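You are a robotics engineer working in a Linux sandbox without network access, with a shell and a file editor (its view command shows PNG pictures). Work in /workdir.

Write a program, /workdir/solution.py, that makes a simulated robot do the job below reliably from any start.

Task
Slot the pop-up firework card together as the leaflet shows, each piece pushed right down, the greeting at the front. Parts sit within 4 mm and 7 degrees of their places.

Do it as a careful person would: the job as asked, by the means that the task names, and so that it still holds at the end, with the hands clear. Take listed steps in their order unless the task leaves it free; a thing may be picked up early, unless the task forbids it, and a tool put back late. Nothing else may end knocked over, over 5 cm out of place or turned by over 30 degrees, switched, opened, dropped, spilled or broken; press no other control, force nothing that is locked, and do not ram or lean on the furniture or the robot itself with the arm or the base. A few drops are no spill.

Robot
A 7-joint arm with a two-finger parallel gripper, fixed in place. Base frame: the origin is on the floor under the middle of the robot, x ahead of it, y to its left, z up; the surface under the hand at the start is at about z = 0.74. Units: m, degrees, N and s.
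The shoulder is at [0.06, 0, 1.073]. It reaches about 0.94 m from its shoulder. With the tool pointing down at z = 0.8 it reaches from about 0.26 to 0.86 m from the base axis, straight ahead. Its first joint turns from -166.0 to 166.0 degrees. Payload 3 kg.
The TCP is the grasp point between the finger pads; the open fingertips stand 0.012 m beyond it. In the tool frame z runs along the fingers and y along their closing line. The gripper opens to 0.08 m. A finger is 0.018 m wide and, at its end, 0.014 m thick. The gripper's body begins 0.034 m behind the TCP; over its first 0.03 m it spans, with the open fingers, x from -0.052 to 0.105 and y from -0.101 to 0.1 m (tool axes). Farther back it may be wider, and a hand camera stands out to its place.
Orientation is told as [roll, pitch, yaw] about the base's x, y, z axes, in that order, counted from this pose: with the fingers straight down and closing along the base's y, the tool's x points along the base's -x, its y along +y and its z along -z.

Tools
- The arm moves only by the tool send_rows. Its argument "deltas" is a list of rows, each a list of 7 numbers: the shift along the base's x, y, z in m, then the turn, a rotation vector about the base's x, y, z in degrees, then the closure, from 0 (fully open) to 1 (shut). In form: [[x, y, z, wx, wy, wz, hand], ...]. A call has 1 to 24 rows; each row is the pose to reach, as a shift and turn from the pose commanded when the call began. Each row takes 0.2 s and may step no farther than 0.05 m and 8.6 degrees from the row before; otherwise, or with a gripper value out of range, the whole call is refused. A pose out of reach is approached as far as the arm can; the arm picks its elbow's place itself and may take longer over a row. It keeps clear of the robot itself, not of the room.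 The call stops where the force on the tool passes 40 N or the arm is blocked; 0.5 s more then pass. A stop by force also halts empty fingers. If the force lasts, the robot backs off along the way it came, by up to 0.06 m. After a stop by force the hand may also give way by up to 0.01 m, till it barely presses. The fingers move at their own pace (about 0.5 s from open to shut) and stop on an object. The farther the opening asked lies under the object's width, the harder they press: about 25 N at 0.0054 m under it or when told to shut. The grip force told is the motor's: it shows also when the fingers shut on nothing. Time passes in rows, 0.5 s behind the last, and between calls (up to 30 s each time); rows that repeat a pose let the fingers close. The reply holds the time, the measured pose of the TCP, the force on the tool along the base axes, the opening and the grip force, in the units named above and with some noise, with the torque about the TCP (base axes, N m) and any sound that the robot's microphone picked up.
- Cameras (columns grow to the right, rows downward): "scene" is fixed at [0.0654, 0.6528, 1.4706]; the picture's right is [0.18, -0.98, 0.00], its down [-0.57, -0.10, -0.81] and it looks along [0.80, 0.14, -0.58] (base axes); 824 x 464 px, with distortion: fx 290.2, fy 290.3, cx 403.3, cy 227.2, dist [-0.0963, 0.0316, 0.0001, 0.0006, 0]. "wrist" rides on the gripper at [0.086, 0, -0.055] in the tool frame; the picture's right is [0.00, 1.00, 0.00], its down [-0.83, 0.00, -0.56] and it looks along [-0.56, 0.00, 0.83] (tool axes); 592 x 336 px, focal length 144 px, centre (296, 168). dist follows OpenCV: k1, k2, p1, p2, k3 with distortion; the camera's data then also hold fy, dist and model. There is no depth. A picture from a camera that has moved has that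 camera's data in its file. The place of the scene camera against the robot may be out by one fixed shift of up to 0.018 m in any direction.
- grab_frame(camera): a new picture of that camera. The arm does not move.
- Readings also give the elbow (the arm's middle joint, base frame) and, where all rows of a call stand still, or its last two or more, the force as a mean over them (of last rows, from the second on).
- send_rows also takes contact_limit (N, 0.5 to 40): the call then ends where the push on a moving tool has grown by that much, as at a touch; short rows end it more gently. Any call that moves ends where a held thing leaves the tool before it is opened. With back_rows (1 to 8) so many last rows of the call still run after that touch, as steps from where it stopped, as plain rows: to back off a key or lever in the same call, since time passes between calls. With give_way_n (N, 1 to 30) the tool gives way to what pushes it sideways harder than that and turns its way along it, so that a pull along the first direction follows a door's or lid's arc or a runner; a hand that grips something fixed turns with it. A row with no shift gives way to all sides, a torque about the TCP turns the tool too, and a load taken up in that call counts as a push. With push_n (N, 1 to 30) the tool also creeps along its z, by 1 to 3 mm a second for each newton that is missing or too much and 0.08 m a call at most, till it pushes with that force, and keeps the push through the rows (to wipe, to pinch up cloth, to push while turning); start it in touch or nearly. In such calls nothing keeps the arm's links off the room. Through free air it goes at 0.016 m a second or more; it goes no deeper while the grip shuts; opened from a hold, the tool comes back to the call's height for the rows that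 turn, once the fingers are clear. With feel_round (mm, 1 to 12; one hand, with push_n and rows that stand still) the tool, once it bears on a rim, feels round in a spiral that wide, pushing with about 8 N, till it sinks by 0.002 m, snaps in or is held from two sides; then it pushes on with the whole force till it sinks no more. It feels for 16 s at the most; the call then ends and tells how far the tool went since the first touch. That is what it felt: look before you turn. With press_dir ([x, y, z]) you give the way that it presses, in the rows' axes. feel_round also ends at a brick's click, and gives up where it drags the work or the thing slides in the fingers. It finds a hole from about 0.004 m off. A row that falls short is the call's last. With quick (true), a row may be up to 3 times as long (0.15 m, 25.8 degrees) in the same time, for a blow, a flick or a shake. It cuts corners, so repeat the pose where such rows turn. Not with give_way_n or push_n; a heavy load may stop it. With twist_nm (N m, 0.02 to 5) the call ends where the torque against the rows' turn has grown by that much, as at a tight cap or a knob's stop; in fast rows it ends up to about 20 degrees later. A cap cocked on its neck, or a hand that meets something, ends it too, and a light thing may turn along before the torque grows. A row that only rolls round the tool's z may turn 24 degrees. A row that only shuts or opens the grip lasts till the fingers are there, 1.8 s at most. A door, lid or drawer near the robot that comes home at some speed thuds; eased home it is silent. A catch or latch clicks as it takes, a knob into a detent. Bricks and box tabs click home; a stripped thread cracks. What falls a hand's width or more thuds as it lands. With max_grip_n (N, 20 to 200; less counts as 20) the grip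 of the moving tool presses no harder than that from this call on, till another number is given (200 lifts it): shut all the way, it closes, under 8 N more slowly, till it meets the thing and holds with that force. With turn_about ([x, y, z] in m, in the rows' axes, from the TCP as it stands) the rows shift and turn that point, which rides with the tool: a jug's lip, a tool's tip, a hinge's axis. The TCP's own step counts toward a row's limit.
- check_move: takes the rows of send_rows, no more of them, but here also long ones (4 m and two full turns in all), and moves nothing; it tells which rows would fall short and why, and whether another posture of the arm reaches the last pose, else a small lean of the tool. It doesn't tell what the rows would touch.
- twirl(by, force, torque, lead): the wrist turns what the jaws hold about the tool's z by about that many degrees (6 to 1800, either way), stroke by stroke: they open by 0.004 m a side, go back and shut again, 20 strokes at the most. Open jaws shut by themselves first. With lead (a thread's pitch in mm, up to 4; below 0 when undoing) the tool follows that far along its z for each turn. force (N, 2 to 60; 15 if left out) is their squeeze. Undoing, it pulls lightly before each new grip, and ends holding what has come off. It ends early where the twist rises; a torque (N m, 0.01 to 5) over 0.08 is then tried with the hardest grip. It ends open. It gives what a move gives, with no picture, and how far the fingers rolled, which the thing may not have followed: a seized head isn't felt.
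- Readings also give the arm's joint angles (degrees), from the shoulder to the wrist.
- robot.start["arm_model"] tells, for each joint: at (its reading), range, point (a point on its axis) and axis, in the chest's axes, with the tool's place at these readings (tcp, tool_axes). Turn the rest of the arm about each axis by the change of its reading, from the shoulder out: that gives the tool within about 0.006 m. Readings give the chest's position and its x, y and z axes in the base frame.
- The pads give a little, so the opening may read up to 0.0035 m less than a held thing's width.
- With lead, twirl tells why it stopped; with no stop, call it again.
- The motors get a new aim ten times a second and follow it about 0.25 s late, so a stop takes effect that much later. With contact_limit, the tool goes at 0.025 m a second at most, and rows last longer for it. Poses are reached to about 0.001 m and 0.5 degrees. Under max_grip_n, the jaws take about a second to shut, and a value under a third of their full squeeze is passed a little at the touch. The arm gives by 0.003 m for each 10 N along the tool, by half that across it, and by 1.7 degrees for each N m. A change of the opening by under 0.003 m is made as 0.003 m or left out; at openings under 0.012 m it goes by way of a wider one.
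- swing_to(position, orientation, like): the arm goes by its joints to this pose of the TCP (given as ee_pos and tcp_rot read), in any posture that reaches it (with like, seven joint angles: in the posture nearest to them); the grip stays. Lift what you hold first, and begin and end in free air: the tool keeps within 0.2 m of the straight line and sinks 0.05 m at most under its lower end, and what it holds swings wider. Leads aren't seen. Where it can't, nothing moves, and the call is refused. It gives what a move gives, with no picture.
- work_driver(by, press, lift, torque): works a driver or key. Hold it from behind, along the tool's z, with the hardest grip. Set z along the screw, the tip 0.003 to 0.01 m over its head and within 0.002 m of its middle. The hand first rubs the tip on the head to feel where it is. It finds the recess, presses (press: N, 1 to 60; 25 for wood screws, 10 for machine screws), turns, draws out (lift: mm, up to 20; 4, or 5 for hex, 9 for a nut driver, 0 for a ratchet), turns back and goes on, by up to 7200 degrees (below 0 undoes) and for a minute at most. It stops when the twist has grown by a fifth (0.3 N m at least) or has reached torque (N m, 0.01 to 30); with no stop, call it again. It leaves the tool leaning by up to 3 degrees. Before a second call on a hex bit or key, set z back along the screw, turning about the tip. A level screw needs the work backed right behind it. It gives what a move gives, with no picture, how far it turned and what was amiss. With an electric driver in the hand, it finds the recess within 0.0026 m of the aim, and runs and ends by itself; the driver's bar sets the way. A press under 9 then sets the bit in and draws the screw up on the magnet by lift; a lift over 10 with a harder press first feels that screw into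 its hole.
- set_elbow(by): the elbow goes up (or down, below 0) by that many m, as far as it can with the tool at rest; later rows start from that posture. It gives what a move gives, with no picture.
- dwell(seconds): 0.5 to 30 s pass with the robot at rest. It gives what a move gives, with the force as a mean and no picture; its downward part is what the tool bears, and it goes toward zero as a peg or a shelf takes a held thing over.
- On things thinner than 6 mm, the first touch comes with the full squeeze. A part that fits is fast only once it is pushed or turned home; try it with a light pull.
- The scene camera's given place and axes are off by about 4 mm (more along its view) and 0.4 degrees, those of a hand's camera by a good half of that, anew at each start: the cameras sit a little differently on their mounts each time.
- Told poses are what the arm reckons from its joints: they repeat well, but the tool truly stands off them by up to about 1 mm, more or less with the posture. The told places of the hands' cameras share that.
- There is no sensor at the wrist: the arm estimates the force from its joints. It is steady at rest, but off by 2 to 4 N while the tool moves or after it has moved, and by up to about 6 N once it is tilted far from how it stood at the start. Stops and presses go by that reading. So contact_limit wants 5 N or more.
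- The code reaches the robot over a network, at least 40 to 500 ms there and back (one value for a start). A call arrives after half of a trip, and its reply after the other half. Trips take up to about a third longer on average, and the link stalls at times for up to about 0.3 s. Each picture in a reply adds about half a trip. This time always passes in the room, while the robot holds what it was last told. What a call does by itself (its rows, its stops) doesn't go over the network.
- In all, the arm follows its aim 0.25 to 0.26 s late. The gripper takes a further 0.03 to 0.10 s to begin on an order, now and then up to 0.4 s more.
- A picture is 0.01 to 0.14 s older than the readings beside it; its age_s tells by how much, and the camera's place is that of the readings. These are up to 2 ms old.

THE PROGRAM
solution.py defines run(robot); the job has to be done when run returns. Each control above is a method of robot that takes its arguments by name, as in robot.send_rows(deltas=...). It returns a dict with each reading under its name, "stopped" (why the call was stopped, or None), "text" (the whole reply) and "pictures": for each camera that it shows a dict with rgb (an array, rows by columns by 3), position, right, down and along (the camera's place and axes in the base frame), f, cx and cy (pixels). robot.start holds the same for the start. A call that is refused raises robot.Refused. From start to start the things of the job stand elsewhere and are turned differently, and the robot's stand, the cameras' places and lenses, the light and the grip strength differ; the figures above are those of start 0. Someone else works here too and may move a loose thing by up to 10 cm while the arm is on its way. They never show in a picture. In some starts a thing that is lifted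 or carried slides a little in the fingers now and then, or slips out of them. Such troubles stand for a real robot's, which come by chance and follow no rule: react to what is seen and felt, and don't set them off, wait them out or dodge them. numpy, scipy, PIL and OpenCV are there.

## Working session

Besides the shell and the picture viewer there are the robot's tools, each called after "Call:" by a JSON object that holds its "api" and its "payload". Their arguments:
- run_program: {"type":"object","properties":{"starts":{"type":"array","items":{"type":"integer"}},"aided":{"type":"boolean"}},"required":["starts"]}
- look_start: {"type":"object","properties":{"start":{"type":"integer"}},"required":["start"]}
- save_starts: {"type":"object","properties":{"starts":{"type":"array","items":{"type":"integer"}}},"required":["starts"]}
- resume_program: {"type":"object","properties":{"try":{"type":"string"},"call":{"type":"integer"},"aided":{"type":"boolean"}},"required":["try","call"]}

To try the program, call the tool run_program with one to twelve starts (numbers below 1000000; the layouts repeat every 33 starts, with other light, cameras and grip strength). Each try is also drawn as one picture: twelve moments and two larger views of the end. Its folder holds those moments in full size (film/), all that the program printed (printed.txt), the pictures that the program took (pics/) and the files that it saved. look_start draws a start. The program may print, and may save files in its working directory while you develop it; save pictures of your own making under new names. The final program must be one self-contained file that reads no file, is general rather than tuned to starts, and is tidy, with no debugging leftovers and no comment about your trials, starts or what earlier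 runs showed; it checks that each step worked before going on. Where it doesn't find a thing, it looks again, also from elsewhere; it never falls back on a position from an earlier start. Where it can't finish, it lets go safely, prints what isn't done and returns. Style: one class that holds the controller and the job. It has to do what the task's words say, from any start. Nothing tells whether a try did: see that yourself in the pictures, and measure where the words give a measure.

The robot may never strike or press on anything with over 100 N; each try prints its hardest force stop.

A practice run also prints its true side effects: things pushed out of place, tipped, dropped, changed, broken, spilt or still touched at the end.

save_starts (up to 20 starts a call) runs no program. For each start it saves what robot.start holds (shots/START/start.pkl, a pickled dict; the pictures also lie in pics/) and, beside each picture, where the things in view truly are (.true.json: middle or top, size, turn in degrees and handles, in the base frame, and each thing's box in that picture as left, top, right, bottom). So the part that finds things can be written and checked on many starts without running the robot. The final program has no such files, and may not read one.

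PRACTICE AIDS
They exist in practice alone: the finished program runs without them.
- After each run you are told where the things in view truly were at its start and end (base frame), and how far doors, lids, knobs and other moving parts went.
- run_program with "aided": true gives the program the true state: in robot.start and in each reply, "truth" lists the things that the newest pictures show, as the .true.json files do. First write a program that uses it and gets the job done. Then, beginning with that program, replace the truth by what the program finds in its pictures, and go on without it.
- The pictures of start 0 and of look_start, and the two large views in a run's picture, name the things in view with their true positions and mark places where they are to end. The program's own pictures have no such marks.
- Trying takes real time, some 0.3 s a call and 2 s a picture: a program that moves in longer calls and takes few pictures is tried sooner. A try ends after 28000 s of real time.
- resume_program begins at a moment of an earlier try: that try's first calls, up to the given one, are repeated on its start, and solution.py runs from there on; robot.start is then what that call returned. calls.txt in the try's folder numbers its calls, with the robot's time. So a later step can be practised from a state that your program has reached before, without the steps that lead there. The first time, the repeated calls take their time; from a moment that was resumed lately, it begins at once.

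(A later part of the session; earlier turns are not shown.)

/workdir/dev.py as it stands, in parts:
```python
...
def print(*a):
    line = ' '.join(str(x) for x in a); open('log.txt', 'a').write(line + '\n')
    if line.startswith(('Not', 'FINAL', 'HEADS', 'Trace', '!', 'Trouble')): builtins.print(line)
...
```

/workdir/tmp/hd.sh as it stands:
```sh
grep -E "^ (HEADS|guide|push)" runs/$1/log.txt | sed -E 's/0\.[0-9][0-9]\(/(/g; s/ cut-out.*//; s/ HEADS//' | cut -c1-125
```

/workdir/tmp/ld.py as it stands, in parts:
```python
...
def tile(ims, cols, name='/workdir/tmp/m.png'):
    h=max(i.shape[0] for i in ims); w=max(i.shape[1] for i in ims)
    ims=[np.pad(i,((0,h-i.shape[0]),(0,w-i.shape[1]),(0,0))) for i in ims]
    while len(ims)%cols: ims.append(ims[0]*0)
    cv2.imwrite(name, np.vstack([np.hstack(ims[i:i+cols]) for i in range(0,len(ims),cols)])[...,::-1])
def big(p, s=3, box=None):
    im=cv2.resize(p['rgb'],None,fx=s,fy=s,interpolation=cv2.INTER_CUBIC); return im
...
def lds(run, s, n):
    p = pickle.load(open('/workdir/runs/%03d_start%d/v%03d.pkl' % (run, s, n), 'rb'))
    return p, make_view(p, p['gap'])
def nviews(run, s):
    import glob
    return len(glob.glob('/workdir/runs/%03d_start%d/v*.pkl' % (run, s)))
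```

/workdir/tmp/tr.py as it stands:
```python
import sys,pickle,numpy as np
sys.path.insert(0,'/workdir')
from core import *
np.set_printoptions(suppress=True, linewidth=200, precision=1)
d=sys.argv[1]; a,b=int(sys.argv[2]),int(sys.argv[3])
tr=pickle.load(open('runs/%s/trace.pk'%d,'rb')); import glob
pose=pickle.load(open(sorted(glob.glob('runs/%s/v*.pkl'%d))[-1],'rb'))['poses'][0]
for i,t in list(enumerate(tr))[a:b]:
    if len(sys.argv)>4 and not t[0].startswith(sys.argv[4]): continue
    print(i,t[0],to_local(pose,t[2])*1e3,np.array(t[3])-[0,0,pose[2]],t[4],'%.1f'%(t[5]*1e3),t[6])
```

```bash
cd /workdir; tail -8 runs/034_start23/log.txt; echo; sed -n '/slip at call 321/,$p' runs/034_start24/log.txt | cut -c1-170; sh tmp/hd.sh 034_start19; grep -E "CARD|insert" runs/034_start19/log.txt | tail -14 | cut -c1-150
cd tmp && cat > a.py <<'E'
from ld import *
ims=[]
s=23;n=nviews(34,s)
for i in range(n-3,n):
    p,v=lds(34,s,i); ims.append(big(p,1.5))
for i in (58,60,61): 
    p,v=lds(34,24,i); ims.append(big(p,1.5))
tile(ims,2)
E
python3 a.py
```

```text
 mount [ 1.624 -0.611  3.53  -0.129  0.228 -0.385]
 locate cut-out board True [  0.36    0.509 134.153] (array([-1.3, -1.7]), -179.8)
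 locate strut board True [  0.758   0.154 301.38 ] None
  track v010 cut-out board False 0.73 [ 1.12  3.47 -0.  ] (array([-0.2,  1.8]), -179.9)
  track v011 cut-out board False 0.71 [-0.06 -2.82  0.01] (array([-0.2, -1. ]), -179.8)
  track v012 cut-out board False 0.72 [-0.81  2.34  0.36] (array([-1.1,  1.3]), -179.5)
Not finished: the nine cut-outs are not all to be seen on their board.
cpu 4.568202884

! slip at call 321 put medium teal cut-out [214. -83. 229.]
Trouble: the medium teal cut-out slipped out of the fingers.
   loose 0.2699541449546814 [0.508 0.415 0.863]
   loose 0.44249799847602844 [0.508 0.421 0.779]
! seek v57 medium teal 0.44 [167. -63.  83.] yaw -13 roll -6 tilt 7 err [-2. -1.  0.] 7
!  grip w3 pitch -10 ready 1 stands 1 merit 33.6
  track v058 base False 0.68 [-1.44 -3.98 -1.79] (array([-5.1,  3.1]), -0.5)
  track v059 base True 0.65 [-0.11 -0.04  0.08] (array([-5.2,  3. ]), -0.4)
  track v060 base True 0.62 [-0.52  0.65 -0.06] (array([-5.8,  3.7]), -0.5)
   slide [ 0.13  6.87 -2.81]
   STOP stopped in row 1: the force on the tool changed by as much as was aske [0.524 0.356 0.875] [-0.9, 1.6, 1.6]
   insert False off [ 0.2  0.8 31.1] [-0.1 -0.1 -0.3] [-0.9, 1.6, 1.6]
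  track v061 base True 0.58 [ 1.22 -1.2  -0.07] (array([-4.5,  2.5]), -0.5)
  track v062 base True 0.62 [-0.62  0.69  0.02] (array([-5.2,  3.2]), -0.5)
   slide [1.81 2.72 0.79]
   STOP stopped in row 1: the force on the tool changed by as much as was aske [0.525 0.354 0.875] [-1.0, 1.6, 0.3]
   insert False off [ 0.3  0.3 27.1] [-0.2 -0.1  0.2] [-1.0, 1.6, 0.3]
  track v063 base True 0.62 [-0.65  0.68 -0.02] (array([-5.8,  3.9]), -0.5)
  track v064 base True 0.64 [ 0.18 -0.11 -0.02] (array([-5.6,  3.8]), -0.6)
   slide [2.67 2.58 0.2 ]
   STOP stopped in row 8: the force on the tool changed by as much as was aske [0.525 0.356 0.863] [-0.3, 0.9, 1.2]
   insert False off [-0.9  0.8 15.1] [ 0.4  0.2 -0. ] [-0.3, 0.9, 1.2]
  track v065 base True 0.67 [0.4  0.42 0.06] (array([-5.2,  3.2]), -0.5)
  track v066 base True 0.62 [-0.52  0.36 -0.04] (array([-5.7,  3.5]), -0.5)
   slide [-0.01  5.53  2.16]
   STOP stopped in row 7: the force on the tool changed by as much as was aske [0.523 0.358 0.86 ] [0.1, 1.1, 1.2]
   insert False off [ 0.   0.4 15.1] [0.  0.3 0. ] [0.1, 1.1, 1.2]
  track v067 base True 0.61 [ 1.15 -0.04  0.18] (array([-4.6,  3.5]), -0.4)
  track v068 base True 0.69 [-0.75  0.34 -0.1 ] (array([-5.3,  3.8]), -0.5)
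   slide [3.01 3.09 0.36]
   STOP stopped in row 7: the force on the tool changed by as much as was aske [0.526 0.356 0.863] [-0.6, 0.4, 0.9]
   insert False off [ 0.  1. 16.] [ 0.1  0.1 -0.3] [-0.6, 0.4, 0.9]
Not finished: the medium teal cut-out does not go into its slots.
cpu 13.001906187
 (+0.6,+2.3) (+1.4,+2.4) (-0.4,+1.8) (+1.4,-5.5) (+2.9,-4.6) (-1.3,-5.3) (+0.5,-6.9) (-0.7,-1.0) (-0.7,-8.0) (+0.2,-5.7)
 guide backdrop [ 0.181 -5.709  0.   ]
 (-0.1,+2.5) (+0.9,+1.9) (+0.1,+1.0) (+1.7,-5.9) (+3.3,-4.5) (-0.9,-5.4) (+0.6,-7.2) (-0.3,-1.0) (-0.5,-8.7) (+0.6,-0.9)
 push medium teal
 (-0.9,+2.7) (+0.7,+1.9) (-0.1,+1.7) (+1.9,-6.1) (-0.8,-5.2) (-1.3,-5.1) (-0.4,-6.2) (-7.8,-0.5) (-0.5,-8.4) (+0.7,-0.6)
 guide tall pink
 (+0.2,+2.0) (+0.0,+1.7) (-0.9,+1.1) (+1.4,-0.3) (-1.0,-4.9) (-1.1,-4.9) (-0.8,-6.8) (-7.6,-5.0) (-0.6,-8.3) (+0.2,-0.5)
 push tall pink
 (+0.9,+2.0) (-0.1,+1.4) (-0.9,+1.4) (+1.6,-0.6) (+0.3,+0.8) (-1.4,-4.9) (+6.7,-7.3) (+0.2,-6.2) (-0.6,-8.5) (+0.5,-0.8)
 push tall teal
 (+0.0,+2.4) (+2.1,+1.6) (-0.4,+0.8) (+5.9,+0.6) (+0.2,+0.7) (-1.4,-5.3) (+0.4,-7.2) (-6.6,-5.8) (-0.5,-8.3) (+0.3,-0.7)
 guide medium yellow
 (-0.6,+3.0) (+2.7,+2.9) (-0.2,+2.0) (+6.2,-4.8) (+1.2,+1.2) (-1.1,-5.0) (+0.6,-6.5) (-6.0,-0.9) (-0.6,-8.3) (+0.2,-0.5)
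 push medium yellow
 (+0.5,+1.8) (+1.8,+2.1) (-1.1,+0.9) (+0.3,-5.7) (+0.9,+1.0) (-1.2,-5.5) (+0.3,-6.6) (-6.2,-0.9) (-0.7,-8.4) (+0.2,-0.8)
 guide tall pink
 (+1.0,+2.4) (+1.3,+2.1) (-1.3,+1.1) (+1.5,-5.6) (+0.8,+1.3) (-1.7,-5.3) (+0.1,-6.8) (-6.6,-5.6) (-0.4,-8.2) (+0.3,-0.5)
 push tall pink
 (+1.8,+2.3) (-0.3,+2.7) (-0.2,+1.9) (+6.0,+5.8) (+0.4,+1.3) (-1.4,-5.4) (+7.0,-7.1) (+0.4,-5.6) (-0.5,-8.5) (+0.7,-0.6)
 push medium yellow
 (+3.1,+2.2) (+1.7,+2.2) (-1.0,+1.1) (+1.0,+5.6) (+5.6,+1.5) (-1.4,-5.6) (+7.1,-7.1) (+0.4,-5.6) (-0.5,-8.7) (+0.7,-0.8)
 guide medium teal
 (+2.7,+2.3) (+0.8,+2.6) (-0.6,+0.8) (+1.2,+5.6) (+3.4,-3.0) (-1.4,-5.3) (+7.8,-6.7) (+0.6,-1.1) (-0.8,-8.7) (+0.4,-0.7)
 guide medium teal
   insert True off [0.4 0.7 1.2] [-0.1 -0.1 -0. ] [-3.1, -1.2, -1.1]
   CARD -39,2/0 0,1/0 41,1/0 | +2,+1/0 -0,+1/0 +1,+2/0 +2,-1/5 
   insert True off [-0.   0.9 -0.2] [0.2 0.1 0.1] [-2.7, -1.0, 1.1]
   CARD -38,1/0 2,1/0 42,1/0 | +2,+2/0 +2,+2/0 +1,+1/0 +2,-1/5 +2,-2/5 
   insert True off [-0.1  0.6  0.1] [ 0.1 -0.   0.3] [-2.3, -1.2, 0.5]
   CARD -38,1/0 2,0/0 42,1/0 | +2,+2/0 +3,+1/0 +1,+1/0 +2,-2/5 +2,-2/5 +1,-2/5 
   insert True off [-0.3  0.4  0.5] [ 0.2 -0.   0.5] [-2.1, -1.3, 2.5]
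   CARD -38,1/0 2,1/0 42,0/0 | +2,+1/0 +3,+1/0 +1,+1/0 +2,-2/5 +3,-2/5 +1,-2/5 +2,-3/5 
   insert True off [ 0.  -0.5  0.3] [-0.1 -0.2 -0. ] [-1.5, 0.8, 2.6]
   CARD -38,1/0 2,-1/0 42,0/0 | +2,+1/0 +2,+0/0 +1,+1/0 +2,-2/5 +3,-3/5 +1,-2/5 +1,-3/5 -3,-0/5 
   insert True off [ 0.4 -0.2  0.8] [ 0.1 -0.2 -0.1] [-1.5, -1.4, 0.9]
   CARD -39,2/0 2,0/0 41,0/0 | +2,+1/0 +2,+0/0 +1,+1/0 +2,-2/5 +3,-3/5 +1,-3/5 +1,-3/5 -3,+0/5 +2,-4/5 
   insert True off [-0.2 -0.5  1.1] [ 0.   0.  -0.2] [-2.4, -1.1, -0.1]
   CARD -38,0/0 3,0/0 42,0/0 | +2,+1/0 +2,+0/0 +1,+0/0 +2,-2/5 +4,-2/6 +2,-3/5 +2,-3/5 +1,+0/0 +2,-4/5 bd +2,-2/2
```

View /workdir/tmp/m.png

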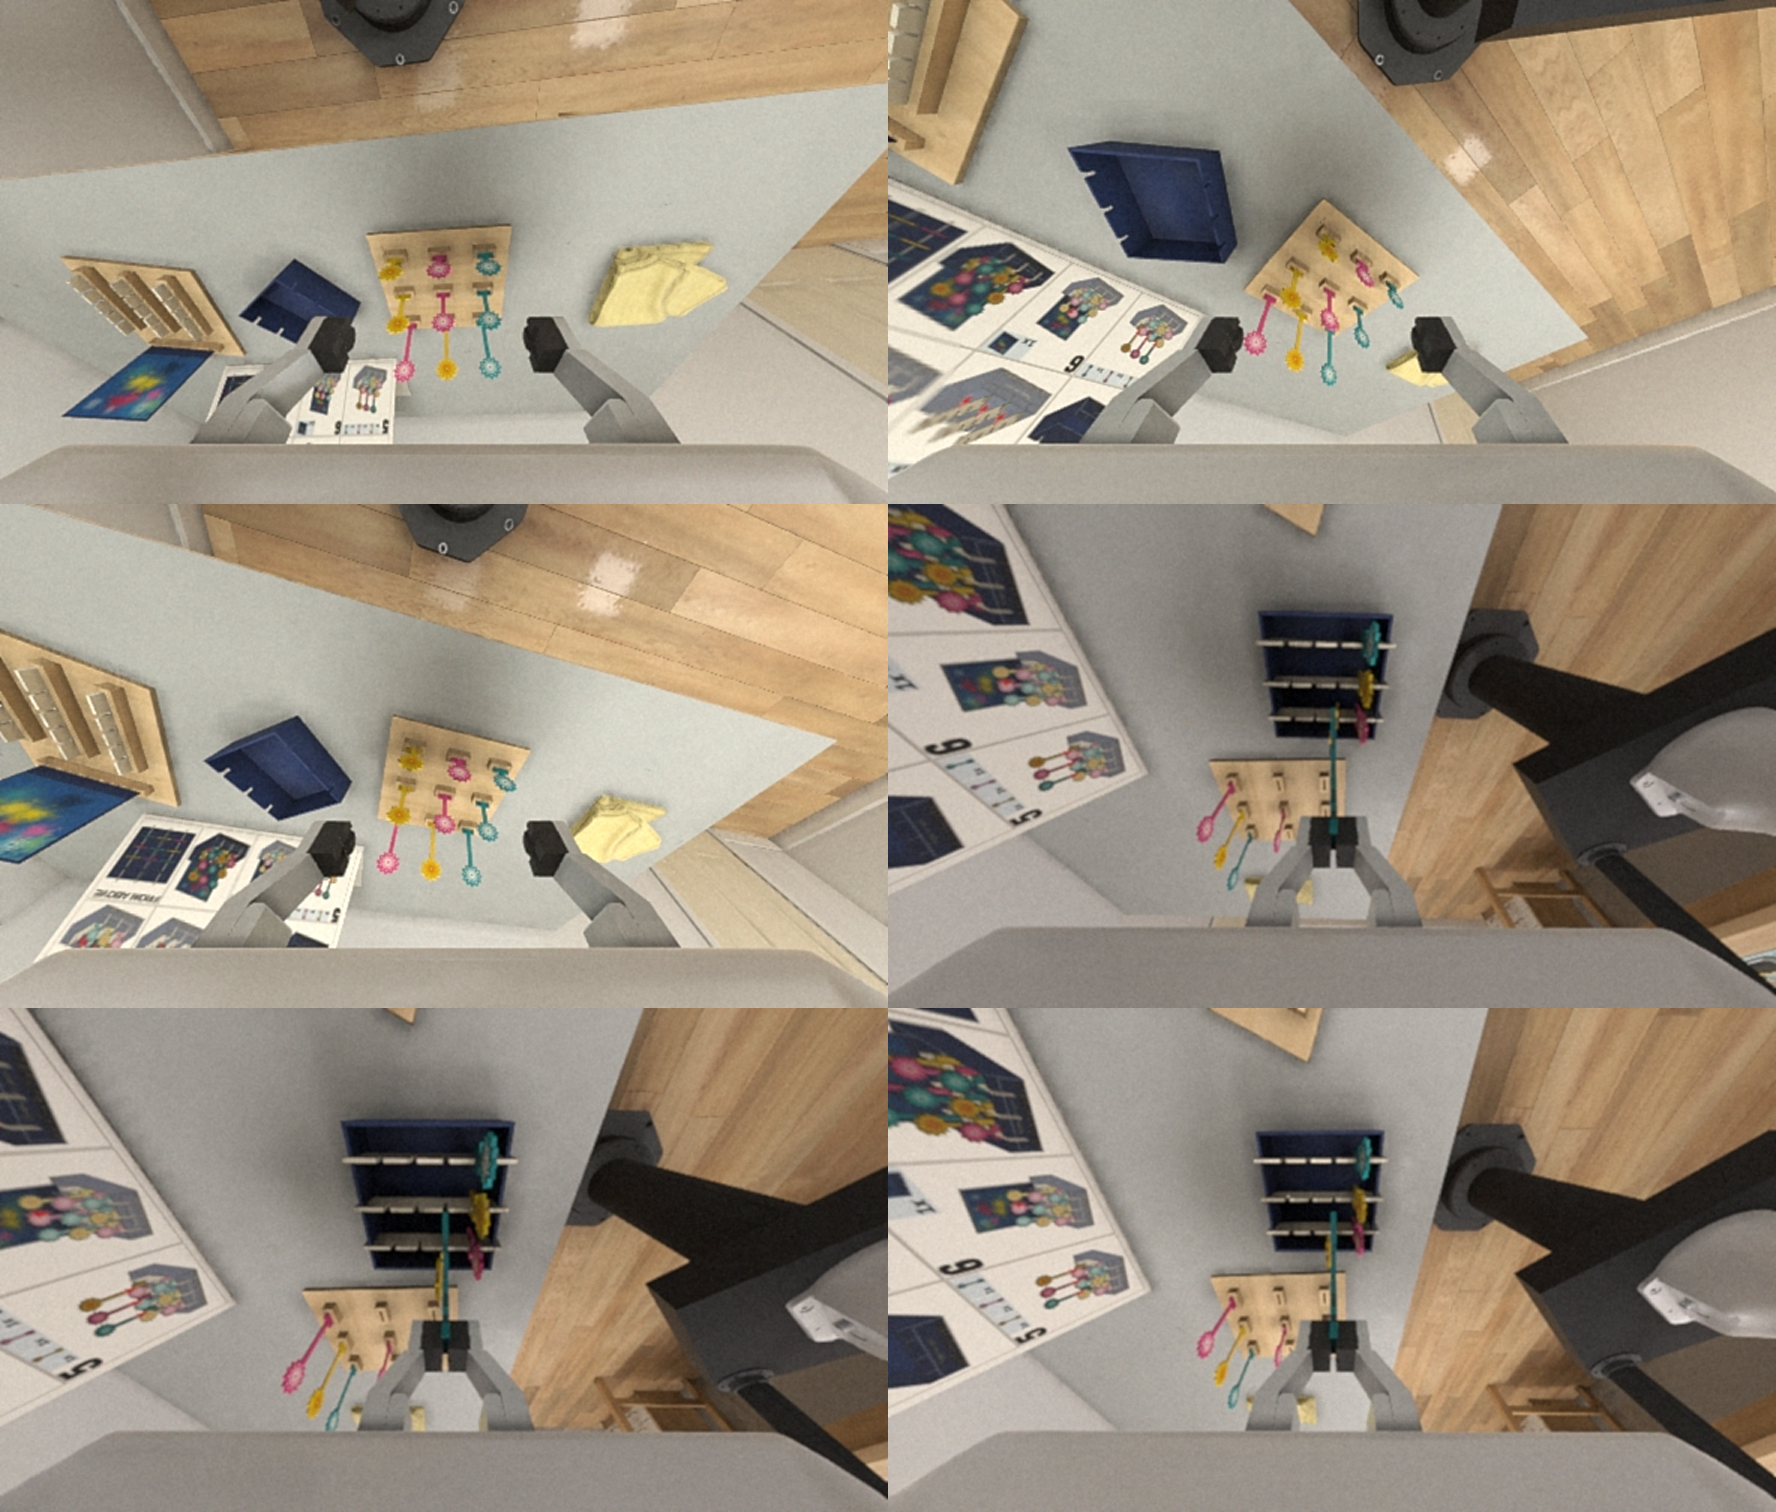

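```bash
cd /workdir && python3 tmp/tr.py 034_start24 0 400 | awk '/grip|seek/' | tail -28 | cut -c1-130; grep -n "STOP" runs/034_start24/log.txt | head; for r in 034_start19 034_start21 034_start22 028_start5 028_start18; do grep -E "track v[0-9]+ base" runs/$r/log.txt | awk '{print $5}' | tr '\n' ' '; echo; done
```

```text
200 grip [-153.1   43.6  185.6] [  -0.2   -0.1 -471.6] [-1.2, -0.2, 0.2] 15.0 334.2
201 grip [-153.3   43.8  205. ] [  -0.2   -0.1 -471.6] [-0.4, 0.1, -0.6] 15.0 335.2
202 grip [-217.9  -24.1  205.1] [  -0.1   -0.1 -178.1] [-0.4, -0.1, -0.3] 15.0 337.9
203 grip [-218.3  -23.4   98.3] [  -0.1   -0.1 -178. ] [-0.7, 0.4, 0.2] 15.0 339.4
204 grip [-217.4  -24.3   74.1] [  -0.1    0.4 -178.1] [-0.3, 0.1, 0.2] 15.0 341.1
205 grip [-218.6  -24.    69.1] [   0.     0.  -178.1] [-0.1, 0.6, -1.3] 15.0 343.1
206 grip [-218.6  -24.    69.3] [   0.    0. -178.] [0.0, 0.5, -1.1] 2.2 345.2
207 grip [-218.6  -23.8   98.9] [   0.    0. -178.] [-0.5, 0.3, -1.0] 2.2 347.1
269 seek medium teal cut-out [-15.3  -3.5 229.3] [   0.     0.  -178.2] [-0.6, 0.4, 0.6] 20.0 433.4
270 seek medium teal cut-out [-76.3 -28.6 205.7] [  -0.2   -0.2 -330.7] [-1.3, 1.1, -0.1] 20.0 438.5
271 seek medium teal cut-out [-78.8 -30.3 204.7] [  -0.2   -0.2 -337.4] [-0.4, 0.7, 0.0] 20.0 439.4
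272 seek medium teal cut-out [-79.8 -30.4 185.1] [  -0.1    0.3 -337.8] [-1.1, 1.1, 0.1] 20.0 440.3
273 seek medium teal cut-out [-12.1 -73.2 184.8] [   0.4    0.  -267.2] [-1.1, 0.8, -0.6] 20.0 443.6
274 seek medium teal cut-out [ 51.8 -24.8 184.9] [   0.    -0.1 -197.8] [-0.7, 0.6, 1.4] 20.0 447.0
275 seek medium teal cut-out [ 28.1  52.2 184.9] [   0.1    0.  -487.2] [-0.8, -0.7, -0.6] 20.0 450.2
276 seek medium teal cut-out [-84.9   3.  185.4] [  -0.4   -0.3 -278.1] [-1.3, 0.6, -0.3] 20.0 456.6
277 seek medium teal cut-out [-126.2  -14.3  185.7] [  -0.3    0.  -333. ] [0.0, 0.6, -0.2] 20.0 458.9
278 seek medium teal cut-out [-54.5 -52.7 185.5] [   0.1   -0.1 -262.4] [0.3, -0.3, 0.6] 20.0 462.2
279 seek medium teal cut-out [  4.    2.1 185.2] [  -0.1    0.  -192.9] [-0.2, 0.1, -0.4] 20.0 465.3
280 seek medium teal cut-out [-25.8  75.9 185.8] [   0.1    0.  -482.6] [-0.4, 0.2, -0.9] 20.0 468.5
281 grip [-26.1  76.  186.1] [   0.1   -0.1 -482.6] [-0.2, 0.6, -0.4] 15.0 472.7
282 grip [-26.3  76.4 204.3] [   0.1    0.  -482.6] [-1.2, -0.8, -0.6] 15.0 473.6
283 grip [-64.4  12.8 205.2] [   0.1   -9.9 -192.1] [-0.5, -0.7, 0.3] 15.0 476.8
284 grip [-64.6  13.2 154.2] [  -0.1  -10.  -191.4] [-0.1, 1.1, 0.5] 15.0 477.9
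285 grip [-64.9  12.4 129.4] [  -0.2  -10.  -191.4] [-0.9, 0.5, -0.7] 15.0 479.6
286 grip [-65.3  12.9 123.8] [   0.1   -9.9 -191.8] [-0.1, 1.4, 0.7] 15.0 481.6
287 grip [-65.3  12.7 124.1] [   0.1  -10.  -191.8] [-0.9, 1.3, 1.4] 2.2 483.7
288 grip [-65.4  12.4 153.8] [   0.1   -9.9 -191.8] [-0.1, 0.5, -1.5] 2.2 485.6
13:   STOP stopped in row 1: the force on the tool passed its limit at 58 N (the  [0.597 0.3   0.784] [-1.2, -0.1, 1.5]
91:   STOP stopped in row 1: the force on the tool changed by as much as was aske [0.524 0.356 0.875] [-0.9, 1.6, 1.6]
96:   STOP stopped in row 1: the force on the tool changed by as much as was aske [0.525 0.354 0.875] [-1.0, 1.6, 0.3]
101:   STOP stopped in row 8: the force on the tool changed by as much as was aske [0.525 0.356 0.863] [-0.3, 0.9, 1.2]
106:   STOP stopped in row 7: the force on the tool changed by as much as was aske [0.523 0.358 0.86 ] [0.1, 1.1, 1.2]
111:   STOP stopped in row 7: the force on the tool changed by as much as was aske [0.526 0.356 0.863] [-0.6, 0.4, 0.9]
1.00 0.98 0.98 0.94 0.99 0.97 0.99 0.95 0.98 0.92 0.79 0.93 0.91 0.91 0.91 0.83 0.69 0.96 0.91 0.90 0.92 0.89 0.73 0.87 0.85 0.80 0.91 0.88 0.88 0.78 0.77 0.69 0.70 0.72 0.71 0.70 0.73 0.71 0.70 0.71 0.74 0.70 0.70 
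0.95 0.98 0.94 0.81 0.99 0.98 0.92 0.95 0.98 0.92 0.78 0.94 0.96 0.90 0.87 0.74 0.73 0.92 0.93 0.92 0.90 0.77 0.67 0.92 0.88 0.89 0.88 0.87 0.83 0.79 0.84 0.72 0.72 0.69 
0.98 0.99 0.93 0.98 0.99 0.97 0.99 0.95 0.96 0.92 0.76 0.96 0.93 0.91 0.93 0.90 0.90 0.95 0.95 0.94 0.92 0.90 0.90 0.94 0.89 0.86 0.89 0.86 0.88 0.79 0.81 0.69 
0.97 0.99 0.96 0.65 0.95 0.92 0.99 0.97 0.99 0.98 0.80 0.95 0.97 0.93 0.92 0.93 0.95 0.94 0.93 0.78 0.84 0.94 0.92 0.91 0.91 0.89 0.88 0.91 0.89 0.91 0.89 0.86 0.86 0.80 0.82 0.75 
0.98 0.97 0.74 0.98 0.99 0.97 0.99 0.96 0.98 0.94 0.93 0.94 0.93 0.94 0.93 0.89 0.90 0.95 0.93 0.91 0.91 0.91 0.89 0.89 0.92 0.87 0.90 0.88 0.87 0.79 0.84 0.77 
```

```bash
cd /workdir/tmp && cat > a.py <<'E'
from ld import *
ims=[]
for i in (54,55,56,57): 
    p,v=lds(34,24,i); ims.append(big(p,2.4)[150:700,300:1100])
print([(t['name'],t['centre'],t.get('yaw')) for t in p['truth'] if 'base' in t['name']], p['poses'][0])
tile(ims,2)
E
python3 a.py
```

```text
[('pop-up card base', [0.546, 0.364, 0.765], -42.0)] [  0.544   0.363 317.291]
```

View /workdir/tmp/m.png

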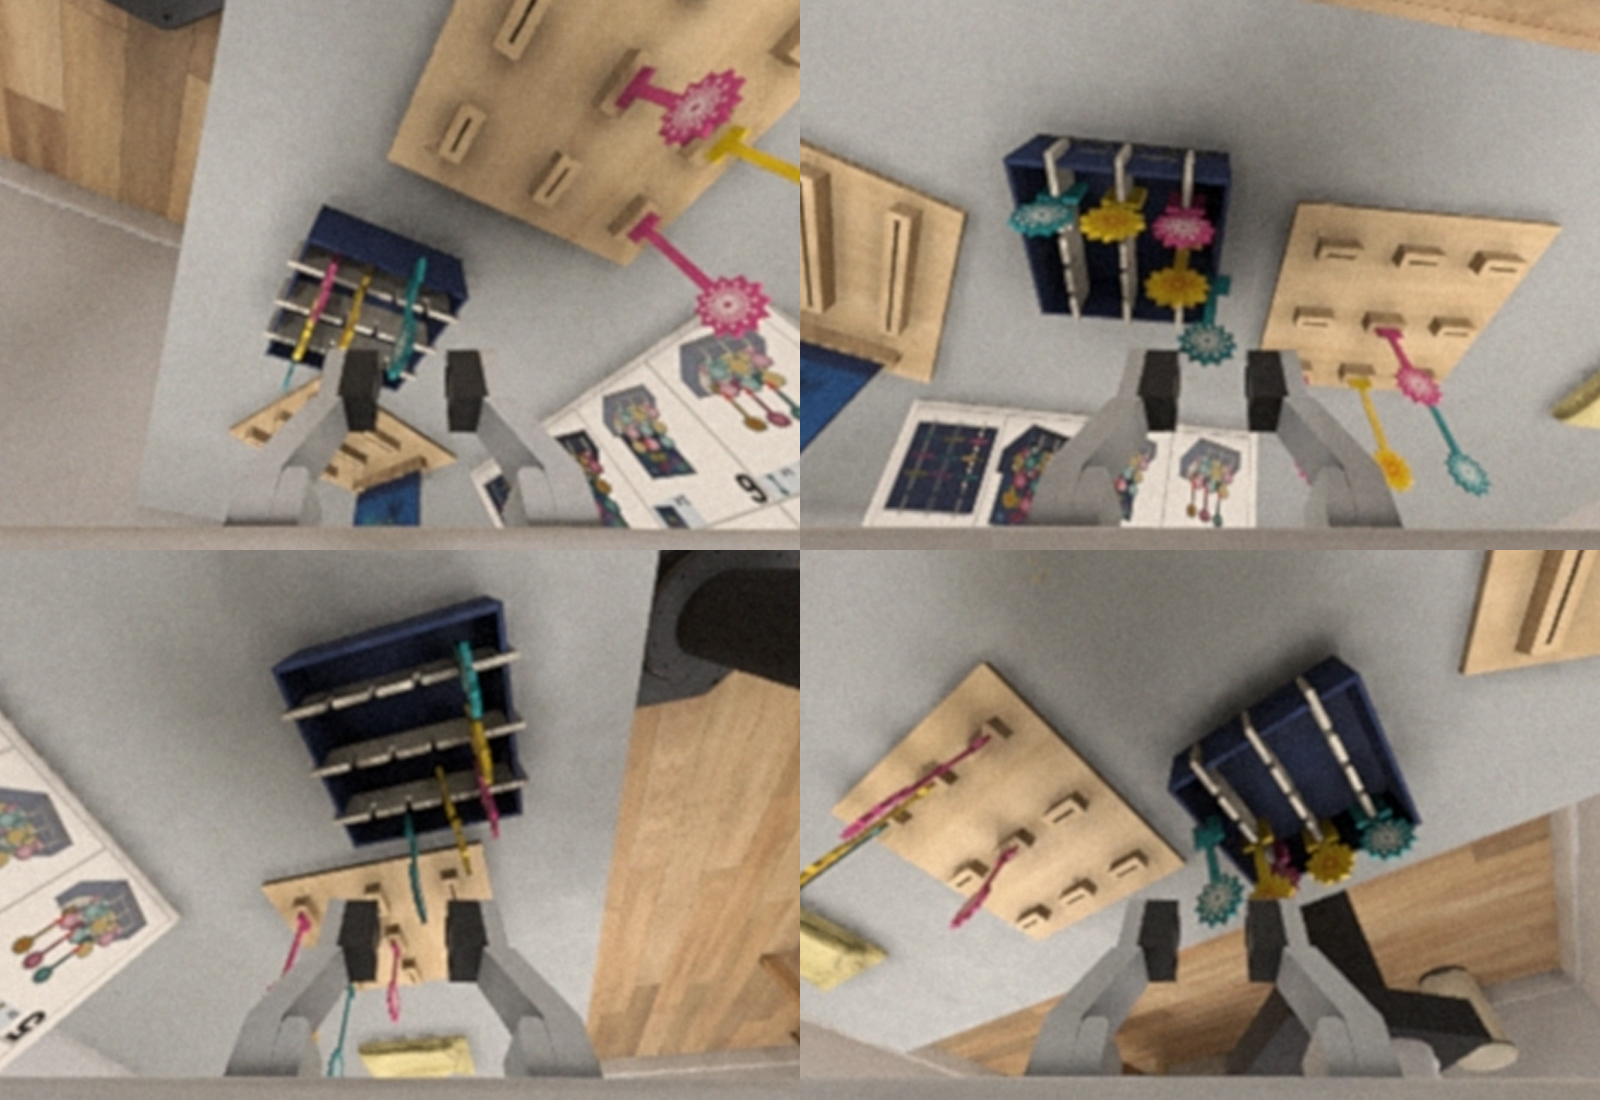

